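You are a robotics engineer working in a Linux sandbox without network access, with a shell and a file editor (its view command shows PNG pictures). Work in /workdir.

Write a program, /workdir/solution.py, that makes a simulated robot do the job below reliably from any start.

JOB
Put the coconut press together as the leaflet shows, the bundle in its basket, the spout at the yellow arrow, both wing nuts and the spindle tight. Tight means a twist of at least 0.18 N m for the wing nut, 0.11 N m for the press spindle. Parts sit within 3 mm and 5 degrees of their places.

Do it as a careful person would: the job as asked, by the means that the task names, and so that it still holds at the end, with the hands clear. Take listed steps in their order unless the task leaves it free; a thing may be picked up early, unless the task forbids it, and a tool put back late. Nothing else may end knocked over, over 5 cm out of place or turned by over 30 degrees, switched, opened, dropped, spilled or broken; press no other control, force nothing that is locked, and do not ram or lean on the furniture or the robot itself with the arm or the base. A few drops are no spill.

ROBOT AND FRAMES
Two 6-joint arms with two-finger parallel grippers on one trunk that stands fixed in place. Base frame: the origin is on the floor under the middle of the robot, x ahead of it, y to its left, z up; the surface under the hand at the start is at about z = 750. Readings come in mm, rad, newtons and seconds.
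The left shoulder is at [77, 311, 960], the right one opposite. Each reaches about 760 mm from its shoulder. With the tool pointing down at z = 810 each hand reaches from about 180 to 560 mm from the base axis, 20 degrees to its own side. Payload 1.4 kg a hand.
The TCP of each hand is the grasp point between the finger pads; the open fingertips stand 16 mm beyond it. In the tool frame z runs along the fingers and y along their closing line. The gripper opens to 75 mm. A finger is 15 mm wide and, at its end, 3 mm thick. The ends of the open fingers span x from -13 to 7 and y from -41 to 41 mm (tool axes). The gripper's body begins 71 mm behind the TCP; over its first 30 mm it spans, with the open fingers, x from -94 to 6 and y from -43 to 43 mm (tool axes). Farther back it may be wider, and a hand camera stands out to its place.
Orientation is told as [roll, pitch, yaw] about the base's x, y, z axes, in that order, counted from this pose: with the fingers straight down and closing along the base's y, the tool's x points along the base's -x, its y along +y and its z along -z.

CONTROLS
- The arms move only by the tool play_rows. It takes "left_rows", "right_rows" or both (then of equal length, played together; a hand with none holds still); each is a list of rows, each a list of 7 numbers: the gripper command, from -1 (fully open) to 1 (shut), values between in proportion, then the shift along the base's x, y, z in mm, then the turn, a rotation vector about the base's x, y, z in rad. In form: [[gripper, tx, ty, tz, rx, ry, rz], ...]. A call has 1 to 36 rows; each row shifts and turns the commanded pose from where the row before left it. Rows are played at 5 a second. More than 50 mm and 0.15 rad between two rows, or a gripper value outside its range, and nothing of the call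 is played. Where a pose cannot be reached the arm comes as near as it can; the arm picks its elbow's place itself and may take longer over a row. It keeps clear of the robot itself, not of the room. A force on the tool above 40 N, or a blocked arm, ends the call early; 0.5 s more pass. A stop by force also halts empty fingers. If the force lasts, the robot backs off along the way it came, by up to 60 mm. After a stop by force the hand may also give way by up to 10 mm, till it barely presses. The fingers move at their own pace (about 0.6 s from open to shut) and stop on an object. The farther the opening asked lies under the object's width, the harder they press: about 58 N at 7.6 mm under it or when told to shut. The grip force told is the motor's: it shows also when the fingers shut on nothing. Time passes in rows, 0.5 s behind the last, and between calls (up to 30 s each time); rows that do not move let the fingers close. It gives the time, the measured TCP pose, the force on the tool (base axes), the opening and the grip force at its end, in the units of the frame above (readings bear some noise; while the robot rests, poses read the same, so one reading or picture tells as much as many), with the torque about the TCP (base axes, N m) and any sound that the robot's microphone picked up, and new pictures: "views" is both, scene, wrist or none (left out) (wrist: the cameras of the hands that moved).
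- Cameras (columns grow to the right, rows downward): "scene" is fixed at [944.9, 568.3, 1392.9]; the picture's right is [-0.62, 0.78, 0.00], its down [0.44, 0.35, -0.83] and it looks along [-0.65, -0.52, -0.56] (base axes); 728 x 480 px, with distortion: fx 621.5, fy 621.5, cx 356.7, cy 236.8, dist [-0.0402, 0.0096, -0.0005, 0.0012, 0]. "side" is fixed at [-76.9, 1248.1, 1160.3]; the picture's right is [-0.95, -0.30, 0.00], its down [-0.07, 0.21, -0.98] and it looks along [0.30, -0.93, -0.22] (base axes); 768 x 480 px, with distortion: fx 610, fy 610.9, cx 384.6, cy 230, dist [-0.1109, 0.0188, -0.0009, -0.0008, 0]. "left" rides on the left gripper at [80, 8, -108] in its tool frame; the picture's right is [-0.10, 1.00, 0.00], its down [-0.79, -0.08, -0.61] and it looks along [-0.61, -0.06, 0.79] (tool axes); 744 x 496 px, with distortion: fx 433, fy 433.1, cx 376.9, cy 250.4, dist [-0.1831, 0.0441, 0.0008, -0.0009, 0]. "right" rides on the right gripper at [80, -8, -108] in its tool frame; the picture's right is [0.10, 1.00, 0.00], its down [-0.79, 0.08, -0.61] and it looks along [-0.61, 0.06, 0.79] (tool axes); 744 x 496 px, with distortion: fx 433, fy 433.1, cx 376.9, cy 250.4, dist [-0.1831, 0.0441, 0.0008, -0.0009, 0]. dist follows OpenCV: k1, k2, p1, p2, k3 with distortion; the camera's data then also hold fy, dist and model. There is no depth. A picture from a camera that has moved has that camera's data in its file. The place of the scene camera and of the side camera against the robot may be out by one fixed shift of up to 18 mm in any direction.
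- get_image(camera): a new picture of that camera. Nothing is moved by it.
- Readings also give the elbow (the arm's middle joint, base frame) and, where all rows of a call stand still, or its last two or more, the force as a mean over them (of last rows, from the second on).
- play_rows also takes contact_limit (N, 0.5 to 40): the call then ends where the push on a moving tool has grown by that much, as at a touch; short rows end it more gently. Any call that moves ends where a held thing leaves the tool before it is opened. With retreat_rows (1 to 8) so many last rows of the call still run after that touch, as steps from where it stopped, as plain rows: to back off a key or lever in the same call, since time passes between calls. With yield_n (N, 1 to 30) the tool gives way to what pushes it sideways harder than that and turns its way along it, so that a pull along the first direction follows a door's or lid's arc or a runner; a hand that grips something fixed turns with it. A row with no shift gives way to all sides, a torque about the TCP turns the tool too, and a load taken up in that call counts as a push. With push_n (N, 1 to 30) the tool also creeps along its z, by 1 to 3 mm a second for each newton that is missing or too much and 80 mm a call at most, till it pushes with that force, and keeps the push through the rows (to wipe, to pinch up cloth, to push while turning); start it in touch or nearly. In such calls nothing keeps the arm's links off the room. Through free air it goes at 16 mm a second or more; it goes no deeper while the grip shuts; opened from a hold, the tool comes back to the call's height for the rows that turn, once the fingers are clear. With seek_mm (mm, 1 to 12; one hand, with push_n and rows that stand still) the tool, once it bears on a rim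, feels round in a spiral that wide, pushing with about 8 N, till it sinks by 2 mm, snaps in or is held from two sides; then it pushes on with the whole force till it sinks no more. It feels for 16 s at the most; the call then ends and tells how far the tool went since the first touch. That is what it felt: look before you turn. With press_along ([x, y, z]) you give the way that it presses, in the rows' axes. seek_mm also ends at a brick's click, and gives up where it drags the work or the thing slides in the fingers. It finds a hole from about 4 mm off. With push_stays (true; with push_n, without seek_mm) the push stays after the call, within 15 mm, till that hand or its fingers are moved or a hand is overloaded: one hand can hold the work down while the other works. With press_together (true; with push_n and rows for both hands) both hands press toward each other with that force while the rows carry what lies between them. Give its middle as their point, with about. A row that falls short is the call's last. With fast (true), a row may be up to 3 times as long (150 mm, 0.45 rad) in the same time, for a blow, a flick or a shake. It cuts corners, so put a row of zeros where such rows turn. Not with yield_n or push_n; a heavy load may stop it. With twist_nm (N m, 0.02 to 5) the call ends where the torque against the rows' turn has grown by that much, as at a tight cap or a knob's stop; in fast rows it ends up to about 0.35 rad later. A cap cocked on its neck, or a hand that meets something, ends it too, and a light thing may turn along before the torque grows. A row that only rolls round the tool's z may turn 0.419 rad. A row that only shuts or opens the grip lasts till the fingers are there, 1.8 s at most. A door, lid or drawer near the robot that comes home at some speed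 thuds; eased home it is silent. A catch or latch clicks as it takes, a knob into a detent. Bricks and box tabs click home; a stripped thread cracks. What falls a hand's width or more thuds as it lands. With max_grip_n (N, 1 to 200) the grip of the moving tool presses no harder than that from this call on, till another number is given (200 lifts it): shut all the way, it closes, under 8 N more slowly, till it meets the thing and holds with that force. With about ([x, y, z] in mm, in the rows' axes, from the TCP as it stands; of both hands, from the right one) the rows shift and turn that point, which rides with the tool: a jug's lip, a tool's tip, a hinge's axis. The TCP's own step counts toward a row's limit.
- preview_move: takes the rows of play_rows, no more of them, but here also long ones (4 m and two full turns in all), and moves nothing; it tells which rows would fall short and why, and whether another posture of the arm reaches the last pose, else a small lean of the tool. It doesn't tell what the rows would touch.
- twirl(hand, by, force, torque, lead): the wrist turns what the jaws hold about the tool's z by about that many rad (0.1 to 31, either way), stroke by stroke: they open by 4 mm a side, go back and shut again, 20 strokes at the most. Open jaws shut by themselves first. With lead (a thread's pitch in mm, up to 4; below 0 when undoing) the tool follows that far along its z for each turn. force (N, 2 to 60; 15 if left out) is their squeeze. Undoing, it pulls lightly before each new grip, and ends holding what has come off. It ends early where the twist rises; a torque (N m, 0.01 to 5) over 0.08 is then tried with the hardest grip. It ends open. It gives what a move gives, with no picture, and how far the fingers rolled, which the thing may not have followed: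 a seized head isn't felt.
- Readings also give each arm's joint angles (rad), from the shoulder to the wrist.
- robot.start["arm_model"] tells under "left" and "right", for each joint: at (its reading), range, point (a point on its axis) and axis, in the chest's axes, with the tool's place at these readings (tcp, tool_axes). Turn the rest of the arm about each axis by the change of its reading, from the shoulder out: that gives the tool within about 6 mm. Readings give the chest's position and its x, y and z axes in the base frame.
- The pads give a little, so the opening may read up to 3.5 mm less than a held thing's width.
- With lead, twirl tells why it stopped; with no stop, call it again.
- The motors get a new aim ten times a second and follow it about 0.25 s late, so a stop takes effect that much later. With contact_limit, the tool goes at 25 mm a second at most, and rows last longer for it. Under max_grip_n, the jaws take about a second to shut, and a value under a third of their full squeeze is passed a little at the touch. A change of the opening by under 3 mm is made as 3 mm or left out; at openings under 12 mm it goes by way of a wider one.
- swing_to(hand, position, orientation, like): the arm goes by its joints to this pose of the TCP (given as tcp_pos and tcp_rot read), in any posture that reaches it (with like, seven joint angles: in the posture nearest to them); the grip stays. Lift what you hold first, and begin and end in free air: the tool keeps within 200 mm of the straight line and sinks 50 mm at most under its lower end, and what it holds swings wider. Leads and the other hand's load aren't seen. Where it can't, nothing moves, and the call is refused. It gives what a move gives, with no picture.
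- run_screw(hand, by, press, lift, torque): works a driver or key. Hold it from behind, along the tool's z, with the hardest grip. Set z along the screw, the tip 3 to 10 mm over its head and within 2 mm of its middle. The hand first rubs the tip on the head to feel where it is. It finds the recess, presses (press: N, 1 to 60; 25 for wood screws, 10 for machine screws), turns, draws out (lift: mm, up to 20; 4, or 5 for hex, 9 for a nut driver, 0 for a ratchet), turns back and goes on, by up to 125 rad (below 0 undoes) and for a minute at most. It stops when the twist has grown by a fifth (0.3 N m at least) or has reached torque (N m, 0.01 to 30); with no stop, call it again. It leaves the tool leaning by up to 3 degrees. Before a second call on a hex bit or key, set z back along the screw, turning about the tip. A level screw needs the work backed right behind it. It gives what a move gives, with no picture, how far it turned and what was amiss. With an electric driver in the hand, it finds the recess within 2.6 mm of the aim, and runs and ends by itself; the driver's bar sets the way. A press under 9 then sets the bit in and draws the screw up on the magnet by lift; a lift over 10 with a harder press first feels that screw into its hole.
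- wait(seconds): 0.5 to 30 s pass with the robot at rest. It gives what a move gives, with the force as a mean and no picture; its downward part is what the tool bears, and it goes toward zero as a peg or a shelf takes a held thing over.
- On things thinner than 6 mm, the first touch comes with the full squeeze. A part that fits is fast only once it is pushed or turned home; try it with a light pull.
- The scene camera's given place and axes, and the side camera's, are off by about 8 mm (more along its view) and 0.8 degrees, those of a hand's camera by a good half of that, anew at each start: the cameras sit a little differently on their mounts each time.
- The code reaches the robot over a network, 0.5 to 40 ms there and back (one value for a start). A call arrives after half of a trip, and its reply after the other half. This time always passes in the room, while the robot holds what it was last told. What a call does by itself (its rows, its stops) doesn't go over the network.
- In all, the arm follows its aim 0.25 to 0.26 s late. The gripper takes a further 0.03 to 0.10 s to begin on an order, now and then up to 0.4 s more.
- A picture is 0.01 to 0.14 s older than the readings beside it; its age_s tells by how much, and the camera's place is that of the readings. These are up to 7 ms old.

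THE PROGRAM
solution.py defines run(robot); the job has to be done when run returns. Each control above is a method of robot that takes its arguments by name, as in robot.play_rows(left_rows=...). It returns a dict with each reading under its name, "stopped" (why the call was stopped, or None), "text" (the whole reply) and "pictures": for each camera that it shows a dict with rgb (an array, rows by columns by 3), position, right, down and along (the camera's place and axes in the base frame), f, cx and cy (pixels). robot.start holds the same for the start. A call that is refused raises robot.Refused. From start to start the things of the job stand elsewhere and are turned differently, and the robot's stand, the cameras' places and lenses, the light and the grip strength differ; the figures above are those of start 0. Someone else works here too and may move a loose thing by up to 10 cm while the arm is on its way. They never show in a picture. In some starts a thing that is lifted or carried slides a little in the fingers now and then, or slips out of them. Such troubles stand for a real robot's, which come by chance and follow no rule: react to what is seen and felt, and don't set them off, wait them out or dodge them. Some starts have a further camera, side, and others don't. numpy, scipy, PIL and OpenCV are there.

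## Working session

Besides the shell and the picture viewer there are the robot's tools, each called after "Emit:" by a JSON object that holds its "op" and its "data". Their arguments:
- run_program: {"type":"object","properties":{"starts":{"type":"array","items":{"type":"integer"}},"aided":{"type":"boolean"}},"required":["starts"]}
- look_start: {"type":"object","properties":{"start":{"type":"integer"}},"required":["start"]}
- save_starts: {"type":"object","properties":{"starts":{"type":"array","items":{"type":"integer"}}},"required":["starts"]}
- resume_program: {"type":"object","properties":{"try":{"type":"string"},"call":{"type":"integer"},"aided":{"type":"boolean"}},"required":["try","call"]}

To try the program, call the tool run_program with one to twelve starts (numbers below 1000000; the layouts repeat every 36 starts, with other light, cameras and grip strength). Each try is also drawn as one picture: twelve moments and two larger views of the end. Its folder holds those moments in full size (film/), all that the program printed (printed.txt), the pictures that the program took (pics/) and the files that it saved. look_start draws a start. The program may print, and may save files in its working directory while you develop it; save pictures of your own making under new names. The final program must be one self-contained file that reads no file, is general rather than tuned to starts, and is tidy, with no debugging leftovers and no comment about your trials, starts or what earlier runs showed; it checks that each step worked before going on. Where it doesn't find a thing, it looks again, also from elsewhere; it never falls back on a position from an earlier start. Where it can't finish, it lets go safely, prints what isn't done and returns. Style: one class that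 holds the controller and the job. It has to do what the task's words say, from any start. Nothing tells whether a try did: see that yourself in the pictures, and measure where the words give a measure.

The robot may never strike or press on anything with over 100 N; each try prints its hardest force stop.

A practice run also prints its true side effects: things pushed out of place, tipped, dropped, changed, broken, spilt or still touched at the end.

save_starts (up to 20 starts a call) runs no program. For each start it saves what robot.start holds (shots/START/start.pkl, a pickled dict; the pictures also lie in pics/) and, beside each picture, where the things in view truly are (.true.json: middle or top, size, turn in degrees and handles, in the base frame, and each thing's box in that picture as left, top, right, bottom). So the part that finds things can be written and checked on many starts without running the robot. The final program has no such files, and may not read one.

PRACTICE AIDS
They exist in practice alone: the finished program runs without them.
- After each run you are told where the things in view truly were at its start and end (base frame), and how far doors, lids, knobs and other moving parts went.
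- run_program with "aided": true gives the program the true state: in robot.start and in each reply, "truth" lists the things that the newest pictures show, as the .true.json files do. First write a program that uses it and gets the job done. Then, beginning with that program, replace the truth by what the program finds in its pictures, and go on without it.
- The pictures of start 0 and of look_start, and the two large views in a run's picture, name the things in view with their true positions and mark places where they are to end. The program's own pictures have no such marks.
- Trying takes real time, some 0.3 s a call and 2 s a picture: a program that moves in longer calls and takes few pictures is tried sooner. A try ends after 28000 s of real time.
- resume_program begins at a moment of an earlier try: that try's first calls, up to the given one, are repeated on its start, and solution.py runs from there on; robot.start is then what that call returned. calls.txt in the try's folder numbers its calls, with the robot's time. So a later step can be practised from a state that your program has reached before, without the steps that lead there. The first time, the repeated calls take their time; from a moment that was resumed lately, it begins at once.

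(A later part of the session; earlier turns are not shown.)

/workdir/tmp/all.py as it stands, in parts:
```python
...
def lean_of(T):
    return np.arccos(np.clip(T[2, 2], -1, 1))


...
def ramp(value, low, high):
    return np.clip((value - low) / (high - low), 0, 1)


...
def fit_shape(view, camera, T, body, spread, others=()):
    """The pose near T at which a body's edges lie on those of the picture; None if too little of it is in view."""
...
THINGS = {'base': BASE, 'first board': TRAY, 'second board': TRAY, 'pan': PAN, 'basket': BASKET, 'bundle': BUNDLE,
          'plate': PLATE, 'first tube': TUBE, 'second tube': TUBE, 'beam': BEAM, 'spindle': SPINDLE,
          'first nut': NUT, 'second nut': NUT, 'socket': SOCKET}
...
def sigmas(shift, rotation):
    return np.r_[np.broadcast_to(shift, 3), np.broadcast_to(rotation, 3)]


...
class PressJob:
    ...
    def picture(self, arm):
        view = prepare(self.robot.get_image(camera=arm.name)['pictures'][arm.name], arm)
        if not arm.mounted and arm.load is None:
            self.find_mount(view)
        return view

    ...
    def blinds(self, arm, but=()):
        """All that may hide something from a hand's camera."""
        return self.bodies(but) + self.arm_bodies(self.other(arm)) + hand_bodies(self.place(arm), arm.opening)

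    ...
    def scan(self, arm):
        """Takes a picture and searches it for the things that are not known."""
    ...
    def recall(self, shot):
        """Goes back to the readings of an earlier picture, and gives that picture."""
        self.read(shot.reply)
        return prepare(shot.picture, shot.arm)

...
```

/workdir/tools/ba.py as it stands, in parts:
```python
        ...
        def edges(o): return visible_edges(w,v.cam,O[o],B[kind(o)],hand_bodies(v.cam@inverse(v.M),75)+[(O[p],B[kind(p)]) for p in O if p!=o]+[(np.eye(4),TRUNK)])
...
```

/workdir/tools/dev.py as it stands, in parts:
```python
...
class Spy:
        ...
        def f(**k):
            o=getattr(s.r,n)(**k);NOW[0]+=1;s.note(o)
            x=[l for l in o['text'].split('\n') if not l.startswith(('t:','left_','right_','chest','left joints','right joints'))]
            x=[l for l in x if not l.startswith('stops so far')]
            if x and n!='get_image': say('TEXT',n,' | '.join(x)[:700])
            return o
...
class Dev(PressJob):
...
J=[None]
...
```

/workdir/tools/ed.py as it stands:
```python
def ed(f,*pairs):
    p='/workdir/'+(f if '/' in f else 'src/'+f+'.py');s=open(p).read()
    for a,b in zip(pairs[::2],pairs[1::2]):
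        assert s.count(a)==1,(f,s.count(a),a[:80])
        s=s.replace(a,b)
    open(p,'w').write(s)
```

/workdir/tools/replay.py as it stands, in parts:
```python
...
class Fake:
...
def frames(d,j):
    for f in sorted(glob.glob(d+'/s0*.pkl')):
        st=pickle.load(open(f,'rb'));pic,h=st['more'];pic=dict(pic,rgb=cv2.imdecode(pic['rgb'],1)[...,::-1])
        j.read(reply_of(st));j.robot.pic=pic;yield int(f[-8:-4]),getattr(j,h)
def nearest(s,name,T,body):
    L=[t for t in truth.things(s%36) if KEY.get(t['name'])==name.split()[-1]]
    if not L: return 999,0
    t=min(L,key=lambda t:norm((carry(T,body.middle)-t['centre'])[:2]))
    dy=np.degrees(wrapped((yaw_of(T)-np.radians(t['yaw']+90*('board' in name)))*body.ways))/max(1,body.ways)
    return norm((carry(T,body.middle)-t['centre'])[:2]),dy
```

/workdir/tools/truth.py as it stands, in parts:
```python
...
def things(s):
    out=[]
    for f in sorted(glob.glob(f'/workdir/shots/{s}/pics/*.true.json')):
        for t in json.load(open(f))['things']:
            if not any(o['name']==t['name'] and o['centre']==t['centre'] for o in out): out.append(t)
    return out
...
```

```bash
cd /workdir && cat src/j_*.py src/k_*.py src/l_*.py; cat tools/dev.py tools/build.py tools/sv.py
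```

```text
    # ------------------------------------------------------------ fitting parts

    def press_parts(self):
        return [self.base] + [thing for thing in self.known() if thing.parent is self.base]

    def watch(self, arm, points, sweep):
        """Brings the other hand's camera to where it sees these points from the side, clear of these tool poses."""
        watcher, own = self.other(arm), unit(points.mean(0) - self.place(arm.camera)[:3, 3])
        shun = [(T, HAND_SPACE) for T in sweep]
        q = self.viewpoint(watcher, points, 190 + .5 * norm(np.ptp(points, axis=0)), self.press_parts() + [arm.load],
                           lambda rays: -1.5 * (rays @ own) ** 2 - 2 * (rays[:, 2] + .45) ** 2, shun)
        if q is not None:
            watcher.grip = 75.
            self.travel(watcher, q)

    def look_twice(self, arm, shift, rotation):
        """Looks with both cameras at the press and at the load, which may have slid by about so much."""
        self.doubt(arm.load, shift, rotation)
        self.doubt(self.base, .3, .003)
        seen = [self.look(viewer, self.press_parts() + [arm.load], arm.load if viewer is arm else None)
                for viewer in (arm, self.other(arm))]
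        if self.base.credit <= 0:
            raise InterruptedError
        if not (seen[0][-1] or seen[1][-1]):
            self.check_load(arm)

    def hover(self, arm, seat, height, within):
        """Holds the load this high over its seat on the base, as both cameras see it."""
        for _ in range(5):
            self.look_twice(arm, .4, .01)
            target = raised(self.place(self.base) @ seat, height) @ inverse(arm.load.T)
            miss = self.miss(arm, target)
            if miss > 4:
                self.glide(arm, target, .3)
            self.arrive(arm, target, -Z, within, 6)
            if miss < 2.5:
                break

    def offset(self, thing, seat):
        """How far the thing is from a seat on the base: sideways, and upward."""
        T = inverse(self.place(self.base) @ seat) @ self.place(thing)
        return norm(T[:2, 3]), T[2, 3]

    def lower(self, arm, by, pace):
        """Goes straight on down with the same lead of the aim."""
        self.drive(arm, self.line(arm, raised(self.place(arm), -by)), pace, arm.aim - arm.q)

    def set_in(self, arm, seat, step):
        """Lines the load up and lowers it; lets go if it has gone home, and else lifts it again."""
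        thing, top = arm.load, step.hovers[-1]
        for height in step.hovers:
            self.hover(arm, seat, height, step.within)
        self.lower(arm, min(top + 4, 16), .1)
        for _ in range(4):
            height = self.offset(thing, seat)[1]
            if 1 < height < max(top - 8, 4):
                self.lower(arm, height + 4, .3)
        self.look_twice(arm, 1.5, .03)
        aside, height = self.offset(thing, seat)
        if aside < 2.5 and height < 2.5:
            self.let_go(arm, self.base)
            for viewer in self.arms:
                self.look(viewer, self.press_parts(), thing)
        else:
            self.glide(arm, raised(self.place(arm), step.hovers[0] + 10 - height))

    def sits(self, step):
        """Whether a step's part is believed to be in its place."""
        thing = self.things[step.name]
        T = inverse(self.place(self.base) @ step.seats[0]) @ self.place(thing)
        return (thing.parent is self.base and norm(T[:2, 3]) < 3 and T[2, 3] < 3.5 and lean_of(T) < step.lean
                and (thing.shape.ways != 1 or abs(yaw_of(T)) < .06))

    def fit(self, step):
        """Puts a step's part in its place."""
        thing, rise = self.things[step.name], step.hovers[0] + 14
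        arm, seat = self.fetch(thing, step.seats, rise)
        goal = self.place(self.base) @ seat
        if self.bring(arm, raised(goal, rise)):
            self.watch(arm, carry(raised(goal, rise - 18), guides_of(thing.shape)),
                       raised(goal, np.linspace(0, rise, 3)) @ inverse(thing.T))
            for _ in range(4):
                if arm.load:
                    self.set_in(arm, seat, step)

    # ------------------------------------------------------------ screwing

    def upright(self, thing):
        T = self.place(thing)
        return pose(T[:3, 3]) @ about_z(yaw_of(T))

    def plan_stroke(self, arm, thing, T):
        """The grip from which the arm can turn a part at this pose farthest, and how far."""
        grips = thing.shape.twists
        merit = self.merits(arm, thing, T @ about_z(np.arange(30) * -.13), grips, STROKE_LIFT, back=0, least=-3)
        merit = np.minimum.accumulate(merit * (merit > .27)) ** .2
        best = np.argmax(merit.sum(0) * grips.worth)
        return subset(grips, best), .13 * max(np.count_nonzero(merit[:, best]) - 1, 0)

    def arc(self, arm, thing, tool, start, end):
        """The postures in which the tool goes round the part's axis, from one angle to another."""
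        axis = self.upright(thing)
        angles = np.linspace(start, end, int(abs(end - start) / .06) + 2)
        q = self.posture_for(arm, axis @ about_z(angles) @ inverse(axis) @ tool)
        return np.clip(q[leeway(q) >= min(.02, leeway(q).max())], LOWEST, HIGHEST)

    def turned_since(self, arm, T):
        """The angle by which the tool has gone clockwise since it had this pose."""
        return 2 - wrapped(yaw_of(self.place(arm) @ inverse(T)) + 2)

    def regrip(self, arm, thing, grip):
        """Takes the open hand back round the part and shuts it there; tells whether it has the part as planned."""
        now, planned = self.place(arm), self.upright(thing)
        above, arm.grip = raised(planned @ grip.tool, STROKE_LIFT), grip.opening
        if norm((now - above)[:3, 3]) > 40:
            self.park(self.other(arm))
            if self.travel(arm, self.posture_for(arm, above)):
                return False
        else:
            back = self.arc(arm, thing, above, -self.turned_since(arm, above), 0)
            self.drive(arm, np.vstack([self.line(arm, raised(now, above[2, 3] - now[2, 3])), back]), .16, spin=2.5)
        self.doubt(thing, [.1, .1, .4], [.005, .005, .1])
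        self.doubt(self.base, .3, .003)
        seen = self.look(arm, [self.base, self.things['beam'], thing], thing)[-1]
        thing.credit -= 0 if seen else .3
        if min(thing.credit, self.base.credit) <= 0:
            raise InterruptedError
        if not seen or abs(yaw_of(inverse(planned) @ self.upright(thing))) > .2:
            return False
        self.glide(arm, self.upright(thing) @ grip.tool, .3, spin=1)
        self.set_grip(arm, 0, max_grip_n=200)
        return -4 < arm.opening - grip.width < 3

    def torque_on(self, arm, thing):
        """The twist (N m) with which the part resists the hand."""
        force, torque = (np.array(self.reply[arm.name + name]) for name in ('_ft_force', '_wrist_torque'))
        return torque[2] + np.cross((self.place(arm) - self.place(thing))[:3, 3], force)[2] / 1000

    def tighten(self, arm, thing, angle, torque):
        """Turns on in small steps, by this angle at most; tells whether the part came to resist with this torque."""
        felt = [0.]
        for q in self.arc(arm, thing, self.place(arm), 0, -angle)[1:]:
            if np.mean(felt[-2:]) > torque or (len(felt) > 5 and max(felt) < .12) or self.play(arm, np.tile(q, (2, 1))):
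                break
            felt.append(self.torque_on(arm, thing))
        self.play(arm, np.linspace(arm.aim, arm.q, 3)[1:])
        return np.mean(felt[-2:]) > torque

    def stroke(self, arm, thing, angle, step):
        """Turns the part in the fingers clockwise, slowly when it is nearly down; tells whether it got tight."""
        start = self.place(arm)
        far = thing.T[2, 3] > step.tight + 1.2 + .6 * thing.shape.pitch
        tight = self.drive(arm, self.arc(arm, thing, raised(start, -1.5), 0, -angle), spin=2.2 if far else .9,
                           twist_nm=.25 if far else .14)
        tight = 'torque' in str(tight) and self.tighten(
            arm, thing, np.clip(angle - self.turned_since(arm, start) + .1, .1, 1.), step.torque)
        turned = self.turned_since(arm, start)
        thing.T = raised(thing.T, -turned / (2 * np.pi) * thing.shape.pitch) @ about_z(-turned)
        return tight

    def screw(self, step):
        """Runs a part down its thread stroke by stroke; tells whether it got tight where it should."""
        thing = self.things[step.name]
        arm = max(self.arms, key=lambda arm: sum(self.plan_stroke(arm, thing, T)[1]
                                                 for T in self.upright(thing) @ about_z(circle(8)[:4])))
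        for _ in range(70):
            grip, angle = self.plan_stroke(arm, thing, self.upright(thing))
            if angle == 0:
                return False
            tight = self.regrip(arm, thing, grip) and self.stroke(arm, thing, angle, step)
            self.set_grip(arm, grip.opening)
            if tight and thing.T[2, 3] < step.tight + 2 * thing.shape.pitch:
                self.draw_back(arm, grip.opening)
                return True
        return False

    # ------------------------------------------------------------ the steps in their order

    def pull_base_near(self):
        """If a rod is too far off to have a nut turned on it, slides the base along the line of its rods."""
        self.find(self.base)
        poses = self.place(self.base) @ pose(np.outer(sorted(np.arange(-130, 131, 5), key=abs), X))
        rods = carry(poses, RODS[:, :3, 3])
        reach = np.min([norm((rods - shoulder(arm.side))[..., :2], axis=-1) for arm in self.arms], 0).max(1)
        if reach[0] < SCREWING_REACH + 15 or any(arm.load for arm in self.arms):
            return
        self.inspect(self.base)
        free = clearance(self.bodies(self.press_parts()), carry(poses, BASE.skin))
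        goal = poses[np.argmin(np.maximum(reach, SCREWING_REACH) + 1000 * (free < min(4, free[0])))]
        plan = self.plan_grip(self.base, goal[None], 0, 0, 0)
        if norm((goal - poses[0])[:3, 3]) > 10 and self.take(plan.arm, self.base, plan.grip):
            for _ in range(2):
                left = (goal - self.place(self.base))[:3, 3] * [1, 1, 0]
                if norm(left) > 6:
                    self.glide(plan.arm, pose(left + 10 * unit(left) + 22 * Z) @ self.place(plan.arm), .25)
            self.let_go(plan.arm)
            T = self.place(self.base)
            self.assume(self.base, pose([*T[:2, 3], TABLE]) @ about_z(yaw_of(T)), sigmas([6, 6, .1], [.001, .001, .1]))
            self.inspect(self.base)

    def do_step(self, step):
        thing = self.things[step.name]
        for _ in range(7):
            try:
                self.pull_base_near()
                if thing.parent is self.base:
                    thing.credit = 1.
                    self.inspect(thing)
                if not self.sits(step):
                    self.fit(step)
                if self.sits(step) and (not step.torque or self.screw(step)):
                    return
            except InterruptedError:
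                continue
        raise RuntimeError(f'the {thing.name} does not ' + ('get tight' if self.sits(step) else 'go into its place'))

    def stand_clear(self):
        for arm in self.arms:
            with suppress(InterruptedError):
                if arm.load:
                    self.put_down(arm)
            self.park(arm)

    def run(self):
        steps = list(STEPS)
        try:
            self.survey()
            while steps:
                self.do_step(steps[0])
                steps.pop(0)
        except (RuntimeError, self.robot.Refused) as trouble:
            print(f'Stopped because {trouble}. Not done: ' + ', '.join(step.name for step in steps) + '.')
        self.stand_clear()


def run(robot):
    PressJob(robot).run()
import pickle,time,traceback,os
np.set_printoptions(precision=2,suppress=True,linewidth=220)
LOG=open(os.environ.get('LOGF','log.txt'),'w');NOW=[0,0]
def say(*a): print('%4d %6.1f'%tuple(NOW),*a,file=LOG,flush=True)
class Spy:
    def __init__(s,r):
        s.r=r;s.start=dict(r.start);s.Refused=r.Refused;s.truth={};s.note(r.start)
        if len(s.start.get('pictures',{}))<3: s.start['pictures']=pickle.load(open('/workdir/shots/0/start.pkl','rb'))['pictures']
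    def note(s,o):
        s.o=o;NOW[1]=o.get('t',NOW[1])
        for n in {t['name'] for t in o.get('truth',[])}: s.truth[n]=[t for t in o['truth'] if t['name']==n]
    def __getattr__(s,n):
        def f(**k):
            o=getattr(s.r,n)(**k);NOW[0]+=1;s.note(o)
            x=[l for l in o['text'].split('\n') if not l.startswith(('t:','left_','right_','chest','left joints','right joints'))]
            x=[l for l in x if not l.startswith('stops so far')]
            if x and n!='get_image': say('TEXT',n,' | '.join(x)[:700])
            return o
        return f
_fit=fit_shape;LAST=[None]
def fit_shape(*a,**k):
    LAST[0]=_fit(*a,**k);return LAST[0]
def fmt(st): return '[%s]'%' '.join('%.1f'%x for x in st*[1,1,1,57.3,57.3,57.3])
class Dev(PressJob):
    def picture(s,arm):
        v=super().picture(arm);v.n=v.picture['n']=NOW[0];v.im=np.ascontiguousarray(s.robot.o['pictures'][arm.name]['rgb'][...,::-1]).copy();v.pic=s.robot.o['pictures'][arm.name]
        cv2.imwrite('v%04d.jpg'%v.n,v.im);s.dump('s%04d'%v.n,dict(v.pic,rgb=cv2.imencode('.png',v.im)[1]),arm.name);return v
    def dump(s,name,*more):
        st=dict(spread=s.spread.astype(np.float64),frames={f.name:{k:(getattr(v,'name',None) if k=='parent' else v) for k,v in vars(f).items() if k!='shape'} for f in s.frames},
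          arms={a.name:{k:(getattr(v,'name',None) if k=='load' else v) for k,v in vars(a).items() if k not in('camera','reply')} for a in s.arms},more=more,now=list(NOW),
          rest={k:v for k,v in vars(s).items() if k not in('robot','spread','frames','arms','left','right','things','base','reply','bounds')},bounds=[(T,[n for n in('UNSURVEYED','SURROUNDINGS','PEG') if globals()[n] is b][0]) for T,b in s.bounds])
        pickle.dump(st,open(name+'.pkl','wb'))
    def load(s,path):
        st=pickle.load(open(path,'rb'));s.spread=st['spread'];by={f.name:f for f in [*s.frames,*s.arms]};by[None]=None;vars(s).update(st['rest']);s.bounds=[(T,globals()[n]) for T,n in st['bounds']]
        for n,d in [*st['frames'].items(),*st['arms'].items()]: vars(by[n]).update({k:by[v] if k in('parent','load') else v for k,v in d.items()})
        NOW[:]=st['now'];return st['more']
    def track(s,v,t,new=False):
        T=s.place(t);t0=time.process_time();LAST[0]=None;r=super().track(v,t,new);f=LAST[0]
        if f is not None:
            say('  NEW' if new else ' see',v.arm.name[0],t.name,r,'m%.2f w%.0f t%.2f'%(f.match,f.edges.weight.sum(),f.telltale),fmt(step_between(T,f.T)),'->',s.place(t)[:3,3].round(1),'y%.1f l%.1f'%(57.3*yaw_of(s.place(t)),57.3*lean_of(s.place(t))))
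            if not hasattr(v,'im'): v.n=v.picture['n'];v.im=cv2.imread('v%04d.jpg'%v.n)
            for p,n,m,w in zip(f.edges.pixels,f.edges.normals,f.edges.rates@f.step,f.votes): cv2.circle(v.im,tuple(((p+m*n)*16).astype(int)),10,(255*(1-w),255*w*bool(r),255*(1-w*bool(r))),-1,cv2.LINE_AA,4)
            cv2.imwrite('v%04d.jpg'%v.n,v.im)
        return r
    def travel(s,arm,goal,*a,**k):
        t0=time.process_time();r=super().travel(arm,goal,*a,**k);say('travel',arm.name[0],s.place(arm)[:3,3].round(),r or '','err',fmt(step_between(tool_pose(arm.side,goal),arm.told)),'cpu%.1f'%(time.process_time()-t0));return r
    def miss(s,arm,target):
        say('  miss',fmt(step_between(target,s.place(arm))),((arm.aim-arm.q)*1e3).round());return super().miss(arm,target)
def run(robot):
    j=J[0]=Dev(Spy(robot))
    try: main(j)
    except Exception: say(traceback.format_exc());print(traceback.format_exc()[-600:])
    say('cpu',time.process_time())
def spy(name,show=lambda s,r,*a:r):
    f=getattr(Dev,name)
    def g(s,*a,**k):
        t0=time.process_time();r=f(s,*a,**k);say(name,*[x.name for x in a if hasattr(x,'name')],'=>',show(s,r,*a),'cpu%.1f'%(time.process_time()-t0));return r
    setattr(Dev,name,g)
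J=[None]
def wr(arm): return 'F%s M%s o%.1f'%(np.array(J[0].reply[arm.name+'_ft_force']),np.array(J[0].reply[arm.name+'_wrist_torque']),arm.opening)
def rel(s,t): return fmt(step_between(np.eye(4),inverse(s.place(s.base))@s.place(t))*[1,1,1,0,0,0])[:-13]+'] y%.1f l%.1f'%(57.3*yaw_of(inverse(s.place(s.base))@s.place(t)),57.3*lean_of(s.place(t)))
spy('plan_grip',lambda s,r,t,*a:'%s m%.2f tcp%s z%s x%s stop%s'%(r.arm.name,r.merit,r.grip.tool[:3,3].round(),(s.place(t)@r.grip.tool)[:3,2],(s.place(t)@r.grip.tool)[:3,0],None if r.stopover is None else r.stopover[:3,3].round()))
spy('take',lambda s,r,arm,t,g:(r,wr(arm),r and fmt(step_between(inverse(g.tool),t.T))))
spy('check_load',lambda s,r,arm:'lean %.1f o%.1f'%(57.3*lean_of(s.place(arm.load)),arm.opening))
spy('lower',lambda s,r,arm,by,*a:'%.1f %s rel%s'%(by,wr(arm),rel(s,arm.load)))
spy('hover',lambda s,r,arm,*a:rel(s,arm.load))
spy('set_in',lambda s,r,arm,seat,st:('HELD' if arm.load else 'released',rel(s,s.things[st.name])))
spy('regrip',lambda s,r,arm,t,g:'%s yaw %.0f lean %.0f o%.1f %s %s'%(r,57.3*yaw_of(g.tool),57.3*np.arccos(-g.tool[2,2]),arm.opening,fmt(step_between(s.upright(t)@g.tool,s.place(arm))),rel(s,t)))
spy('stroke',lambda s,r,arm,t,a,*m:'%s %.0f %s'%(r,57.3*a,wr(arm)))
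spy('torque_on',lambda s,r,arm,t:'%.2f o%.1f'%(r,arm.opening))
spy('tighten');spy('screw');spy('lose');spy('put_down');spy('survey',lambda s,r:[t.name for t in s.things.values() if t.credit<=0])
spy('scan',lambda s,r,arm:len(r))
_do=Dev.do_step
def do_step(s,st):
    say('=====',st.name);s.dump('cp_'+st.name);_do(s,st)
Dev.do_step=do_step
import glob,sys
s=''.join(open(f).read() for f in sorted(glob.glob('/workdir/src/[a-z]_*.py')))
for f in sys.argv[1:]: s+='\n'+open('/workdir/tools/'+f+'.py').read()
open('/workdir/solution.py','w').write(s);compile(s,'solution.py','exec');print(s.count('\n'),'lines')
from replay import *
def report(s,j):
    o=''
    for t in j.things.values():
        if t.credit<=0: o+=' | %s MISSING'%t.name;continue
        if t.name=='socket':
            tb=sorted([np.array(x['centre']) for x in truth.things(s%36) if x['name']=='spacer tube'],key=lambda c:-c[1]);d,y=(norm((tb[1]+(tb[1]-tb[0])*95/60-t.T[:3,3])[:2]),0) if len(tb)>1 else (0,0)
        else: d,y=nearest(s,t.name,j.place(t),t.shape)
        if d>10 or abs(y)>6 or t.credit<.9: o+=' | %s d%.0f y%.0f c%.1f'%(t.name,d,y,t.credit)
    return o
if __name__=='__main__':
  for d in sys.argv[1:]:
    s=int(d.split('start')[1]);j=J[0]=Dev(Fake(s));j.dump=lambda *a:0;S=[];say('START',s);t0=time.time()
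    for n,arm in frames(d,j): NOW[0]=n;S+=j.scan(arm)
    t1=time.time();boards=[t for t in j.things.values() if t.shape is TRAY];j.identify(S,[j.base]+boards,.45)
    right, left = sorted((j.place(board)[:3, 3] for board in boards), key=lambda point: point[1])
    j.bounds = [(pose((left + right) / 2, turn(turn_onto(Y, unit(left - right)) * Z)), SURROUNDINGS)]
    j.identify(S,j.things.values(),.5);print(s,'%.0f+%.0fs'%(t1-t0,time.time()-t1),report(s,j),flush=True)
    del j.dump;Dev.dump(j,'/workdir/tmp/belief%d'%s)
```

```bash
cd /workdir && cat tools/replay.py tools/env.py tools/ed.py tools/lg tools/crops.py; ls runs | tail -15; df -h /workdir | tail -1
```

```text
from env import *
import os
D='/workdir/tmp/'+os.environ.get('WD','w0');os.makedirs(D,exist_ok=True);os.chdir(D);import env;exec(open('/workdir/tools/dev.py').read(),vars(env));from env import *
KEY={'press base':'base','spouted drip pan':'pan','punched press basket':'basket','grated coconut bundle':'bundle','pressing plate':'plate','spacer tube':'tube','cross beam':'beam','wing nut':'nut','press spindle':'spindle','coconut press parts board':'board'}
def reply_of(st):
    o={}
    for n,a in st['arms'].items():
        o[n+'_tcp_pos']=a['told'][:3,3];o[n+'_tcp_rot']=Rotation.from_matrix(a['told'][:3,:3]@DOWN).as_euler('xyz');o[n+'_grip_width']=a['opening']
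    return o
class Fake:
    Refused=Exception
    def __init__(s,k): s.start=truth.start(k%36)
    def get_image(s,camera): s.o={'pictures':{camera:s.pic}};return s.o
def frames(d,j):
    for f in sorted(glob.glob(d+'/s0*.pkl')):
        st=pickle.load(open(f,'rb'));pic,h=st['more'];pic=dict(pic,rgb=cv2.imdecode(pic['rgb'],1)[...,::-1])
        j.read(reply_of(st));j.robot.pic=pic;yield int(f[-8:-4]),getattr(j,h)
def nearest(s,name,T,body):
    L=[t for t in truth.things(s%36) if KEY.get(t['name'])==name.split()[-1]]
    if not L: return 999,0
    t=min(L,key=lambda t:norm((carry(T,body.middle)-t['centre'])[:2]))
    dy=np.degrees(wrapped((yaw_of(T)-np.radians(t['yaw']+90*('board' in name)))*body.ways))/max(1,body.ways)
    return norm((carry(T,body.middle)-t['centre'])[:2]),dy
import os;os.environ["OMP_NUM_THREADS"]=os.environ["OPENBLAS_NUM_THREADS"]="1"
import glob,pickle,sys,time
_s=''.join(open(f).read() for f in sorted(glob.glob('/workdir/src/[a-z]_*.py')));open('/workdir/tmp/all.py','w').write(_s);exec(compile(_s,'/workdir/tmp/all.py','exec'))
np.set_printoptions(precision=2,suppress=True,linewidth=200)
from mont import mont
import truth
def bgr(v): return np.ascontiguousarray(np.clip(v.rgb,0,255).astype(np.uint8)[...,::-1])
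def draw(img,e,votes=None,k=1):
    for i,p in enumerate(e.pixels):
        v=1 if votes is None else votes[i]
        cv2.circle(img,tuple((((p+.5)*k-.5)*16).astype(int)),12,(255*(1-v),255*v,255*(1-v)),-1,cv2.LINE_AA,4)
    return img
def ed(f,*pairs):
    p='/workdir/'+(f if '/' in f else 'src/'+f+'.py');s=open(p).read()
    for a,b in zip(pairs[::2],pairs[1::2]):
        assert s.count(a)==1,(f,s.count(a),a[:80])
        s=s.replace(a,b)
    open(p,'w').write(s)
#!/bin/bash
# lg RUN [from] [to]
grep -v " see " /workdir/runs/$1*/log.txt | grep -v "  miss" | awk -v a=${2:-0} -v b=${3:-99999} '($1+0>=a && $1+0<=b) || $1!~/^[0-9]+$/' | cut -c1-${W:-190}
from replay import *
# crops.py name-substring dirs... : crops of a thing in all pictures, with match
ims=[]
for d in sys.argv[2:]:
    s=int(d.split('start')[1]);j=Dev(Fake(s));j.load('/workdir/tmp/belief%d.pkl'%s)
    for n,arm in frames(d,j):
        v=prepare(j.robot.pic,arm);cam=j.place(arm.camera)
        for t in j.things.values():
            if sys.argv[1] not in t.name: continue
            f=fit_shape(v,cam,j.place(t),t.shape,np.diag(sigmas(4,.05)**2),j.blinds(arm,[t]))
            if f is None: continue
            c=to_pixels(v.lens,carry(inverse(cam)@f.T,t.shape.middle));R=int(t.shape.radius*2.4)
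            im=cv2.resize(cv2.getRectSubPix(np.ascontiguousarray(j.robot.pic['rgb'][...,::-1]),(R,R),tuple(c)),(170,170),interpolation=cv2.INTER_CUBIC)
            cv2.putText(im,'%d/%d %.2f'%(s,n,f.match),(2,14),0,.5,(255,0,0),1);ims.append((f.match,im))
ims.sort(key=lambda a:a[0]);print(np.array([a for a,b in ims]));mont([b for a,b in ims][:45],'/workdir/tmp/a.png',9,1)
020_start0
021_start0
022_start0
023_start0
023_start1
023_start10
023_start11
023_start2
023_start3
023_start4
023_start5
023_start6
023_start7
023_start8
023_start9
/dev/vda        252G  3.3G   78G   4% /
```

```bash
cd /workdir/tools && python3 - <<'E'
from ed import ed
ed('b_edges',"        return ramp(g - b - 1.3 * np.abs(r - g), .15, .42)\n","        return np.maximum(ramp(g - b - 1.3 * np.abs(r - g), .15, .42), ramp(np.minimum(r, g), 5.42, 5.52))\n")
E
time python3 crops.py nut /workdir/runs/023_start{0,1,2,3,4,5,6,7,8,9,10,11} | head -20
```

```text
[0.26 0.36 0.37 0.39 0.46 0.47 0.47 0.48 0.49 0.51 0.51 0.52 0.55 0.55 0.55 0.55 0.56 0.57 0.58 0.58 0.58 0.59 0.6  0.6  0.61 0.61 0.62 0.62 0.63 0.64 0.65 0.65 0.66 0.67 0.68 0.69 0.69 0.69 0.69 0.69 0.7  0.7  0.7
 0.7  0.7  0.7  0.71 0.71 0.71 0.71 0.72 0.72 0.72 0.72 0.72 0.73 0.73 0.73 0.73 0.73 0.73 0.73 0.73 0.74 0.75 0.75 0.75 0.75 0.75 0.76 0.77 0.77 0.77 0.78 0.78 0.78 0.78 0.78 0.78 0.78 0.79 0.79 0.79 0.8  0.8  0.8
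 0.8  0.8  0.81 0.81 0.82 0.82 0.82 0.82 0.84 0.84 0.85 0.85 0.85 0.87]
real	0m3.976s
user	0m3.652s
sys	0m0.177s
```

View /workdir/tmp/a.png

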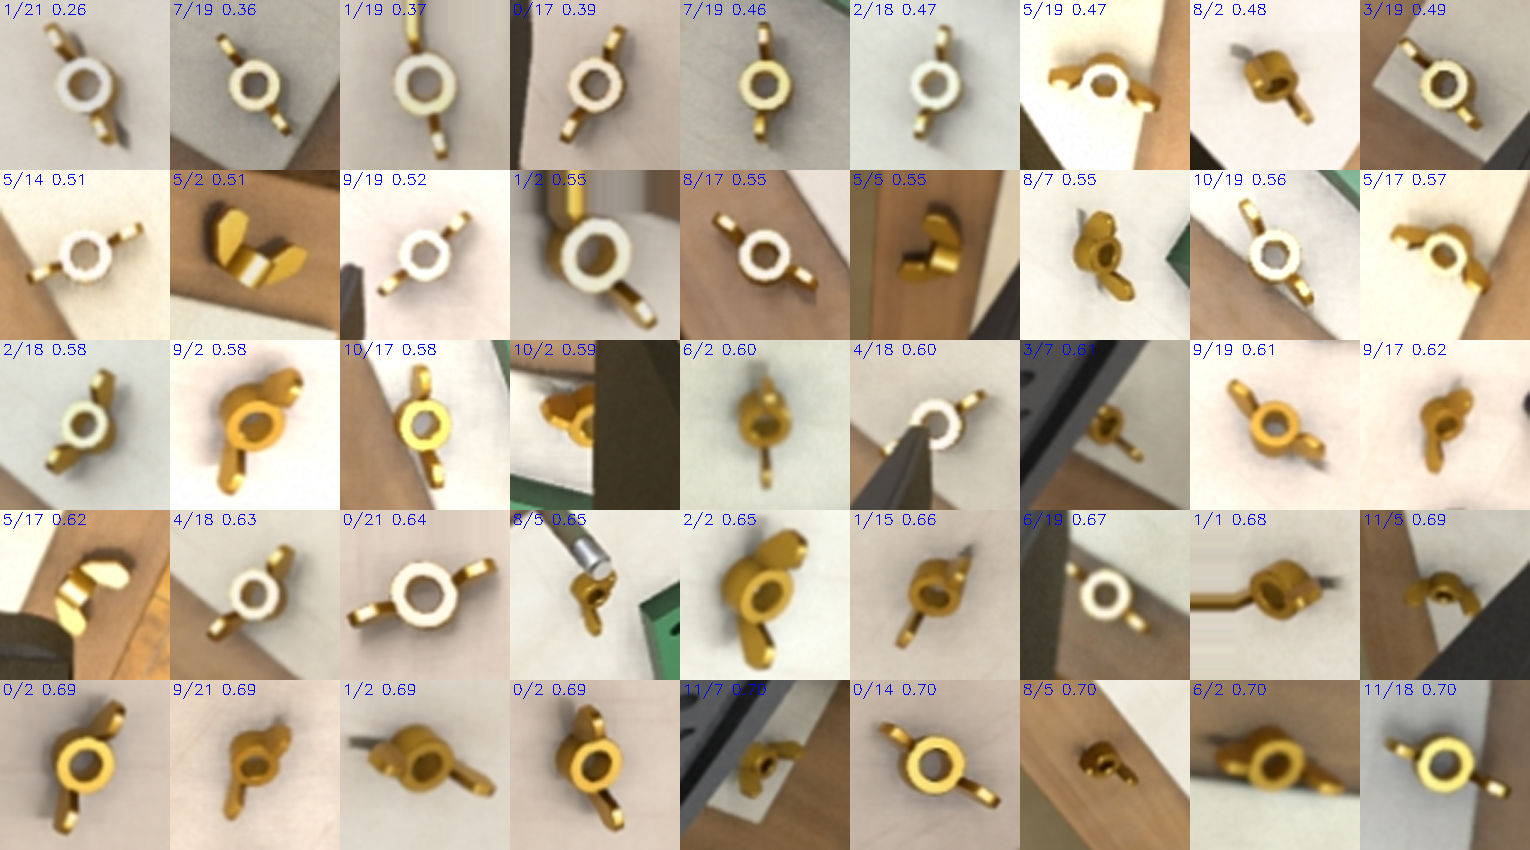

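```bash
cd /workdir/tools && python3 - <<'E'
from ed import ed
ed('b_edges',"        return np.maximum(ramp(g - b - 1.3 * np.abs(r - g), .15, .42), ramp(np.minimum(r, g), 5.42, 5.52))\n","        return ramp(g - b - 1.3 * np.abs(r - g), .15, .42)\n",
"""    edges.paint = np.where(wall, 'shade', np.where(distinct, edges.paint, 'steel'))
""","""    glare = (edges.paint == 'brass') & (rays[:len(away), 2] < -.93)
    edges.paint = np.where(wall, 'shade', np.where(distinct & ~glare, edges.paint, 'steel'))
""",
"""        side = np.where((edges.outline == 0) & own[1] & own[2] & (shaded[1] != shaded[2]), np.where(shaded[2], 1., -1.), side)
""","""        side = np.where((edges.outline == 0) & own[1] & own[2] & (shaded[1] != shaded[2]), 2. * shaded[2] - 1, side)
""")
E
python3 crops.py nut /workdir/runs/023_start{0,1,2,3,4,5,6,7,8,9,10,11} | head -20; WD=w0 python3 sv.py /workdir/runs/023_start4; grep -E "board|bundle" ../tmp/w0/log.txt | head -50 | cut -c1-150
```

```text
[0.24 0.45 0.49 0.51 0.51 0.55 0.58 0.6  0.61 0.61 0.61 0.63 0.63 0.63 0.63 0.65 0.65 0.66 0.66 0.67 0.68 0.68 0.69 0.69 0.69 0.69 0.69 0.69 0.7  0.7  0.7  0.7  0.71 0.71 0.71 0.71 0.72 0.72 0.72 0.73 0.73 0.73 0.73
 0.74 0.75 0.75 0.75 0.75 0.75 0.76 0.76 0.76 0.77 0.77 0.77 0.77 0.78 0.78 0.78 0.78 0.78 0.78 0.78 0.78 0.79 0.79 0.8  0.8  0.8  0.8  0.8  0.8  0.8  0.8  0.8  0.81 0.81 0.81 0.81 0.81 0.82 0.82 0.82 0.83 0.83 0.83
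 0.83 0.84 0.84 0.85 0.85 0.85 0.85 0.85 0.85 0.85 0.85 0.87 0.88 0.9 ]
4 30+3s  | second board d29 y89 c1.0 | bundle MISSING
  20    0.0   NEW l first board True m0.70 w347 t0.00 [2.6 -1.1 -1.8 0.1 -0.4 0.1] -> [373.9 266.1 750. ] y-1.3 l0.0
  20    0.0  see l first board True m0.76 w139 t0.00 [1.2 -1.5 -0.2 -0.2 0.1 -0.0] -> [374.3 265.4 750. ] y-1.3 l0.0
  20    0.0  see l first board True m0.55 w200 t0.00 [0.0 -0.8 -1.8 0.0 0.0 -0.2] -> [374.3 265.  750. ] y-1.4 l0.0
  20    0.0  see l first board True m0.66 w262 t0.00 [-1.7 1.8 -0.9 0.8 0.4 0.2] -> [374. 265. 750.] y-1.4 l0.0
  20    0.0  see l first board True m0.70 w309 t0.00 [-0.2 1.1 -0.3 0.1 -0.3 0.2] -> [373.8 265.2 750. ] y-1.3 l0.0
  20    0.0  see r first board True m0.76 w139 t0.00 [1.4 0.8 0.5 -0.5 0.3 -0.2] -> [374.1 265.5 750. ] y-1.4 l0.0
  20    0.0   NEW r second board True m0.52 w226 t0.00 [0.3 2.9 0.1 -3.2 -2.0 1.3] -> [ 382.3 -329.7  750. ] y-96.8 l0.0
  20    0.0  see l second board False m0.21 w136 t0.00 [4.9 -3.5 -4.1 0.1 0.3 -0.4] -> [ 382.3 -329.7  750. ] y-96.8 l0.0
  20    0.0  see r second board True m0.55 w283 t0.00 [-0.0 -1.6 -6.9 0.1 1.4 -0.1] -> [ 382.8 -330.7  750. ] y-96.8 l0.0
  20    0.0  see r second board False m0.13 w166 t0.00 [1.1 -0.3 -0.5 -0.0 -0.0 -0.3] -> [ 382.8 -330.7  750. ] y-96.8 l0.0
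  20    0.0  see r second board True m0.38 w256 t0.00 [1.3 -0.5 3.2 -0.1 0.1 -0.2] -> [ 383.7 -331.1  750. ] y-96.9 l0.0
  20    0.0  see r second board True m0.46 w210 t0.00 [0.9 2.9 6.0 -0.1 0.3 0.3] -> [ 384.3 -330.8  750. ] y-96.8 l0.0
```

```bash
cd /workdir/tools && cat > t.py <<'E'
from replay import *
import sv
for d,names in (('4',('first board','bundle')),('10',('first tube',)),('8',('first tube','socket'))):
    s=int(d);d='/workdir/runs/023_start'+d;j=J[0]=Dev(Fake(s));j.dump=lambda *a:0;S=[]
    for t in j.things.values():
        if t.name not in names: j.things={k:v for k,v in j.things.items() if v is not t}
    for n,arm in frames(d,j): NOW[0]=n;S+=j.scan(arm)
    for name in names:
        b=THINGS[name];print(s,name)
        for o in sorted([o for o in S if o.shape is b],key=lambda o:-o.merit)[:12]:
            v=j.recall(o.shot);f=fit_shape(v,o.shot.camera,o.T,b,np.diag(sigmas([4, 4, 8], .09) ** 2),j.blinds(v.arm))
            print('  ',o.shot.picture['n'],'%.2f'%o.merit,o.middle.round(),'l%.0f'%(57*lean_of(o.T)),np.round(nearest(s,name,o.T,b)),f and 'm%.2f w%.0f t%.2f'%(f.match,f.edges.weight.sum(),f.telltale))
E
python3 t.py | head -70
```

```text
4 first board
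   2 0.77 [ 411. -356.  755.] l0 [9. 0.] m0.85 w274 t0.00
   11 0.76 [350. 256. 755.] l0 [20.  2.] m0.69 w347 t0.00
   2 0.74 [ 408. -355.  755.] l0 [6. 1.] m0.85 w274 t0.00
   11 0.74 [350. 256. 755.] l0 [21.  3.] m0.70 w348 t0.00
   16 0.73 [ 405. -328.  755.] l0 [27.  1.] m0.81 w237 t0.00
   9 0.72 [349. 259. 755.] l0 [21.  3.] m0.71 w312 t0.00
   9 0.72 [354. 259. 755.] l0 [16.  3.] m0.70 w311 t0.00
   11 0.67 [368. 237. 755.] l0 [ 27. -88.] m0.60 w332 t0.00
   16 0.66 [ 382. -347.  755.] l0 [ 22. -89.] m0.64 w249 t0.00
   9 0.64 [374. 240. 755.] l0 [ 25. -87.] m0.56 w217 t0.00
   7 0.64 [347. 251. 755.] l0 [26.  2.] m0.66 w262 t0.00
   2 0.63 [ 394. -335.  755.] l0 [ 21. -89.] m0.73 w236 t0.00
4 bundle
   16 0.51 [ 626. -170.  783.] l90 [624.   0.] m0.26 w81 t0.00
   11 0.46 [205. 290. 782.] l0 [22.  0.] m0.46 w75 t0.82
   11 0.45 [229. 104. 783.] l90 [201.   0.] m0.37 w52 t0.00
   11 0.45 [231. 107. 783.] l90 [198.   0.] m0.33 w58 t0.05
   16 0.45 [651.   5. 783.] l90 [525.   0.] m0.28 w79 t0.00
   11 0.44 [210. 112. 783.] l90 [193.   0.] m0.34 w53 t0.00
   16 0.44 [ 648. -151.  783.] l90 [625.   0.] m0.32 w74 t0.00
   5 0.44 [598. -28. 783.] l90 [503.   0.] m0.29 w73 t0.00
   20 0.44 [ 645. -167.  783.] l90 [634.   0.] m0.19 w48 t0.00
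   14 0.43 [236. 188. 783.] l90 [118.   0.] m0.22 w67 t0.00
   14 0.42 [230. 167. 783.] l90 [139.   0.] m0.21 w60 t0.00
   11 0.42 [256. 118. 783.] l90 [190.   0.] m0.43 w92 t0.00
10 first tube
   17 0.74 [ 666. -308.  766.] l90 [56.  0.] m0.65 w68 t0.00
   17 0.72 [ 676. -239.  766.] l90 [62.  0.] m0.64 w70 t0.00
   21 0.72 [ 677. -295.  766.] l90 [63.  0.] m0.68 w62 t0.00
   14 0.68 [ 379. -274.  813.] l0 [236.   0.] m0.19 w43 t0.00
   21 0.68 [ 631. -295.  813.] l0 [18.  0.] m0.93 w63 t0.00
   21 0.66 [ 408. -322.  813.] l0 [210.   0.] m0.33 w32 t0.00
   17 0.65 [ 629. -246.  813.] l0 [25.  0.] m0.94 w68 t0.00
   17 0.65 [ 620. -307.  813.] l0 [22.  0.] m0.93 w67 t0.00
   19 0.65 [ 423. -364.  813.] l0 [207.   0.] m0.32 w32 t0.00
   21 0.64 [ 640. -233.  813.] l0 [26.  0.] m0.95 w66 t0.00
   21 0.64 [ 686. -226.  766.] l90 [71.  0.] m0.67 w63 t0.00
   17 0.62 [ 631. -247.  813.] l0 [27.  0.] m0.94 w70 t0.00
8 first tube
   21 0.81 [ 628. -186.  813.] l0 [7. 0.] m0.85 w67 t0.00
   21 0.78 [ 630. -185.  813.] l0 [5. 0.] m0.86 w67 t0.00
   21 0.70 [ 676. -171.  766.] l90 [44.  0.] m0.65 w63 t0.00
   17 0.66 [ 461. -309.  813.] l0 [214.   0.] m0.26 w43 t0.00
   21 0.63 [ 459. -306.  813.] l0 [213.   0.] m0.17 w58 t0.00
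   21 0.62 [ 657. -177.  813.] l0 [24.  0.] m0.62 w66 t0.00
   19 0.62 [ 457. -292.  813.] l0 [208.   0.] m0.14 w64 t0.00
   9 0.57 [345. 341. 813.] l0 [547.   0.] m0.29 w73 t0.00
   7 0.56 [ 648. -176.  766.] l90 [16.  0.] m0.79 w36 t0.00
   17 0.54 [ 626. -185.  813.] l0 [9. 0.] m0.98 w29 t0.00
   9 0.54 [342. 326. 813.] l0 [536.   0.] m0.28 w69 t0.00
   7 0.52 [ 620. -142.  813.] l0 [21.  0.] m0.99 w30 t0.00
8 socket
   21 0.54 [ 776. -148.  773.] l0 [999   0] m0.48 w38 t0.00
   21 0.53 [ 499. -310.  773.] l0 [999   0] m0.20 w45 t0.00
   21 0.52 [ 499. -311.  773.] l0 [999   0] m0.20 w44 t0.00
   17 0.52 [ 498. -312.  773.] l0 [999   0] m0.16 w50 t0.00
   21 0.52 [ 768. -150.  773.] l0 [999   0] m0.43 w39 t0.00
   19 0.51 [ 500. -312.  773.] l0 [999   0] m0.20 w53 t0.00
   9 0.50 [353. 349. 773.] l0 [999   0] m0.30 w46 t0.00
   9 0.49 [408. 261. 773.] l0 [999   0] m0.34 w47 t0.00
   11 0.48 [381. 274. 773.] l0 [999   0] m0.22 w52 t0.00
   11 0.48 [404. 278. 773.] l0 [999   0] m0.28 w52 t0.00
   19 0.46 [ 519. -324.  773.] l0 [999   0] m0.36 w42 t0.00
   21 0.45 [ 699. -137.  773.] l0 [999   0] m0.28 w42 t0.00
```

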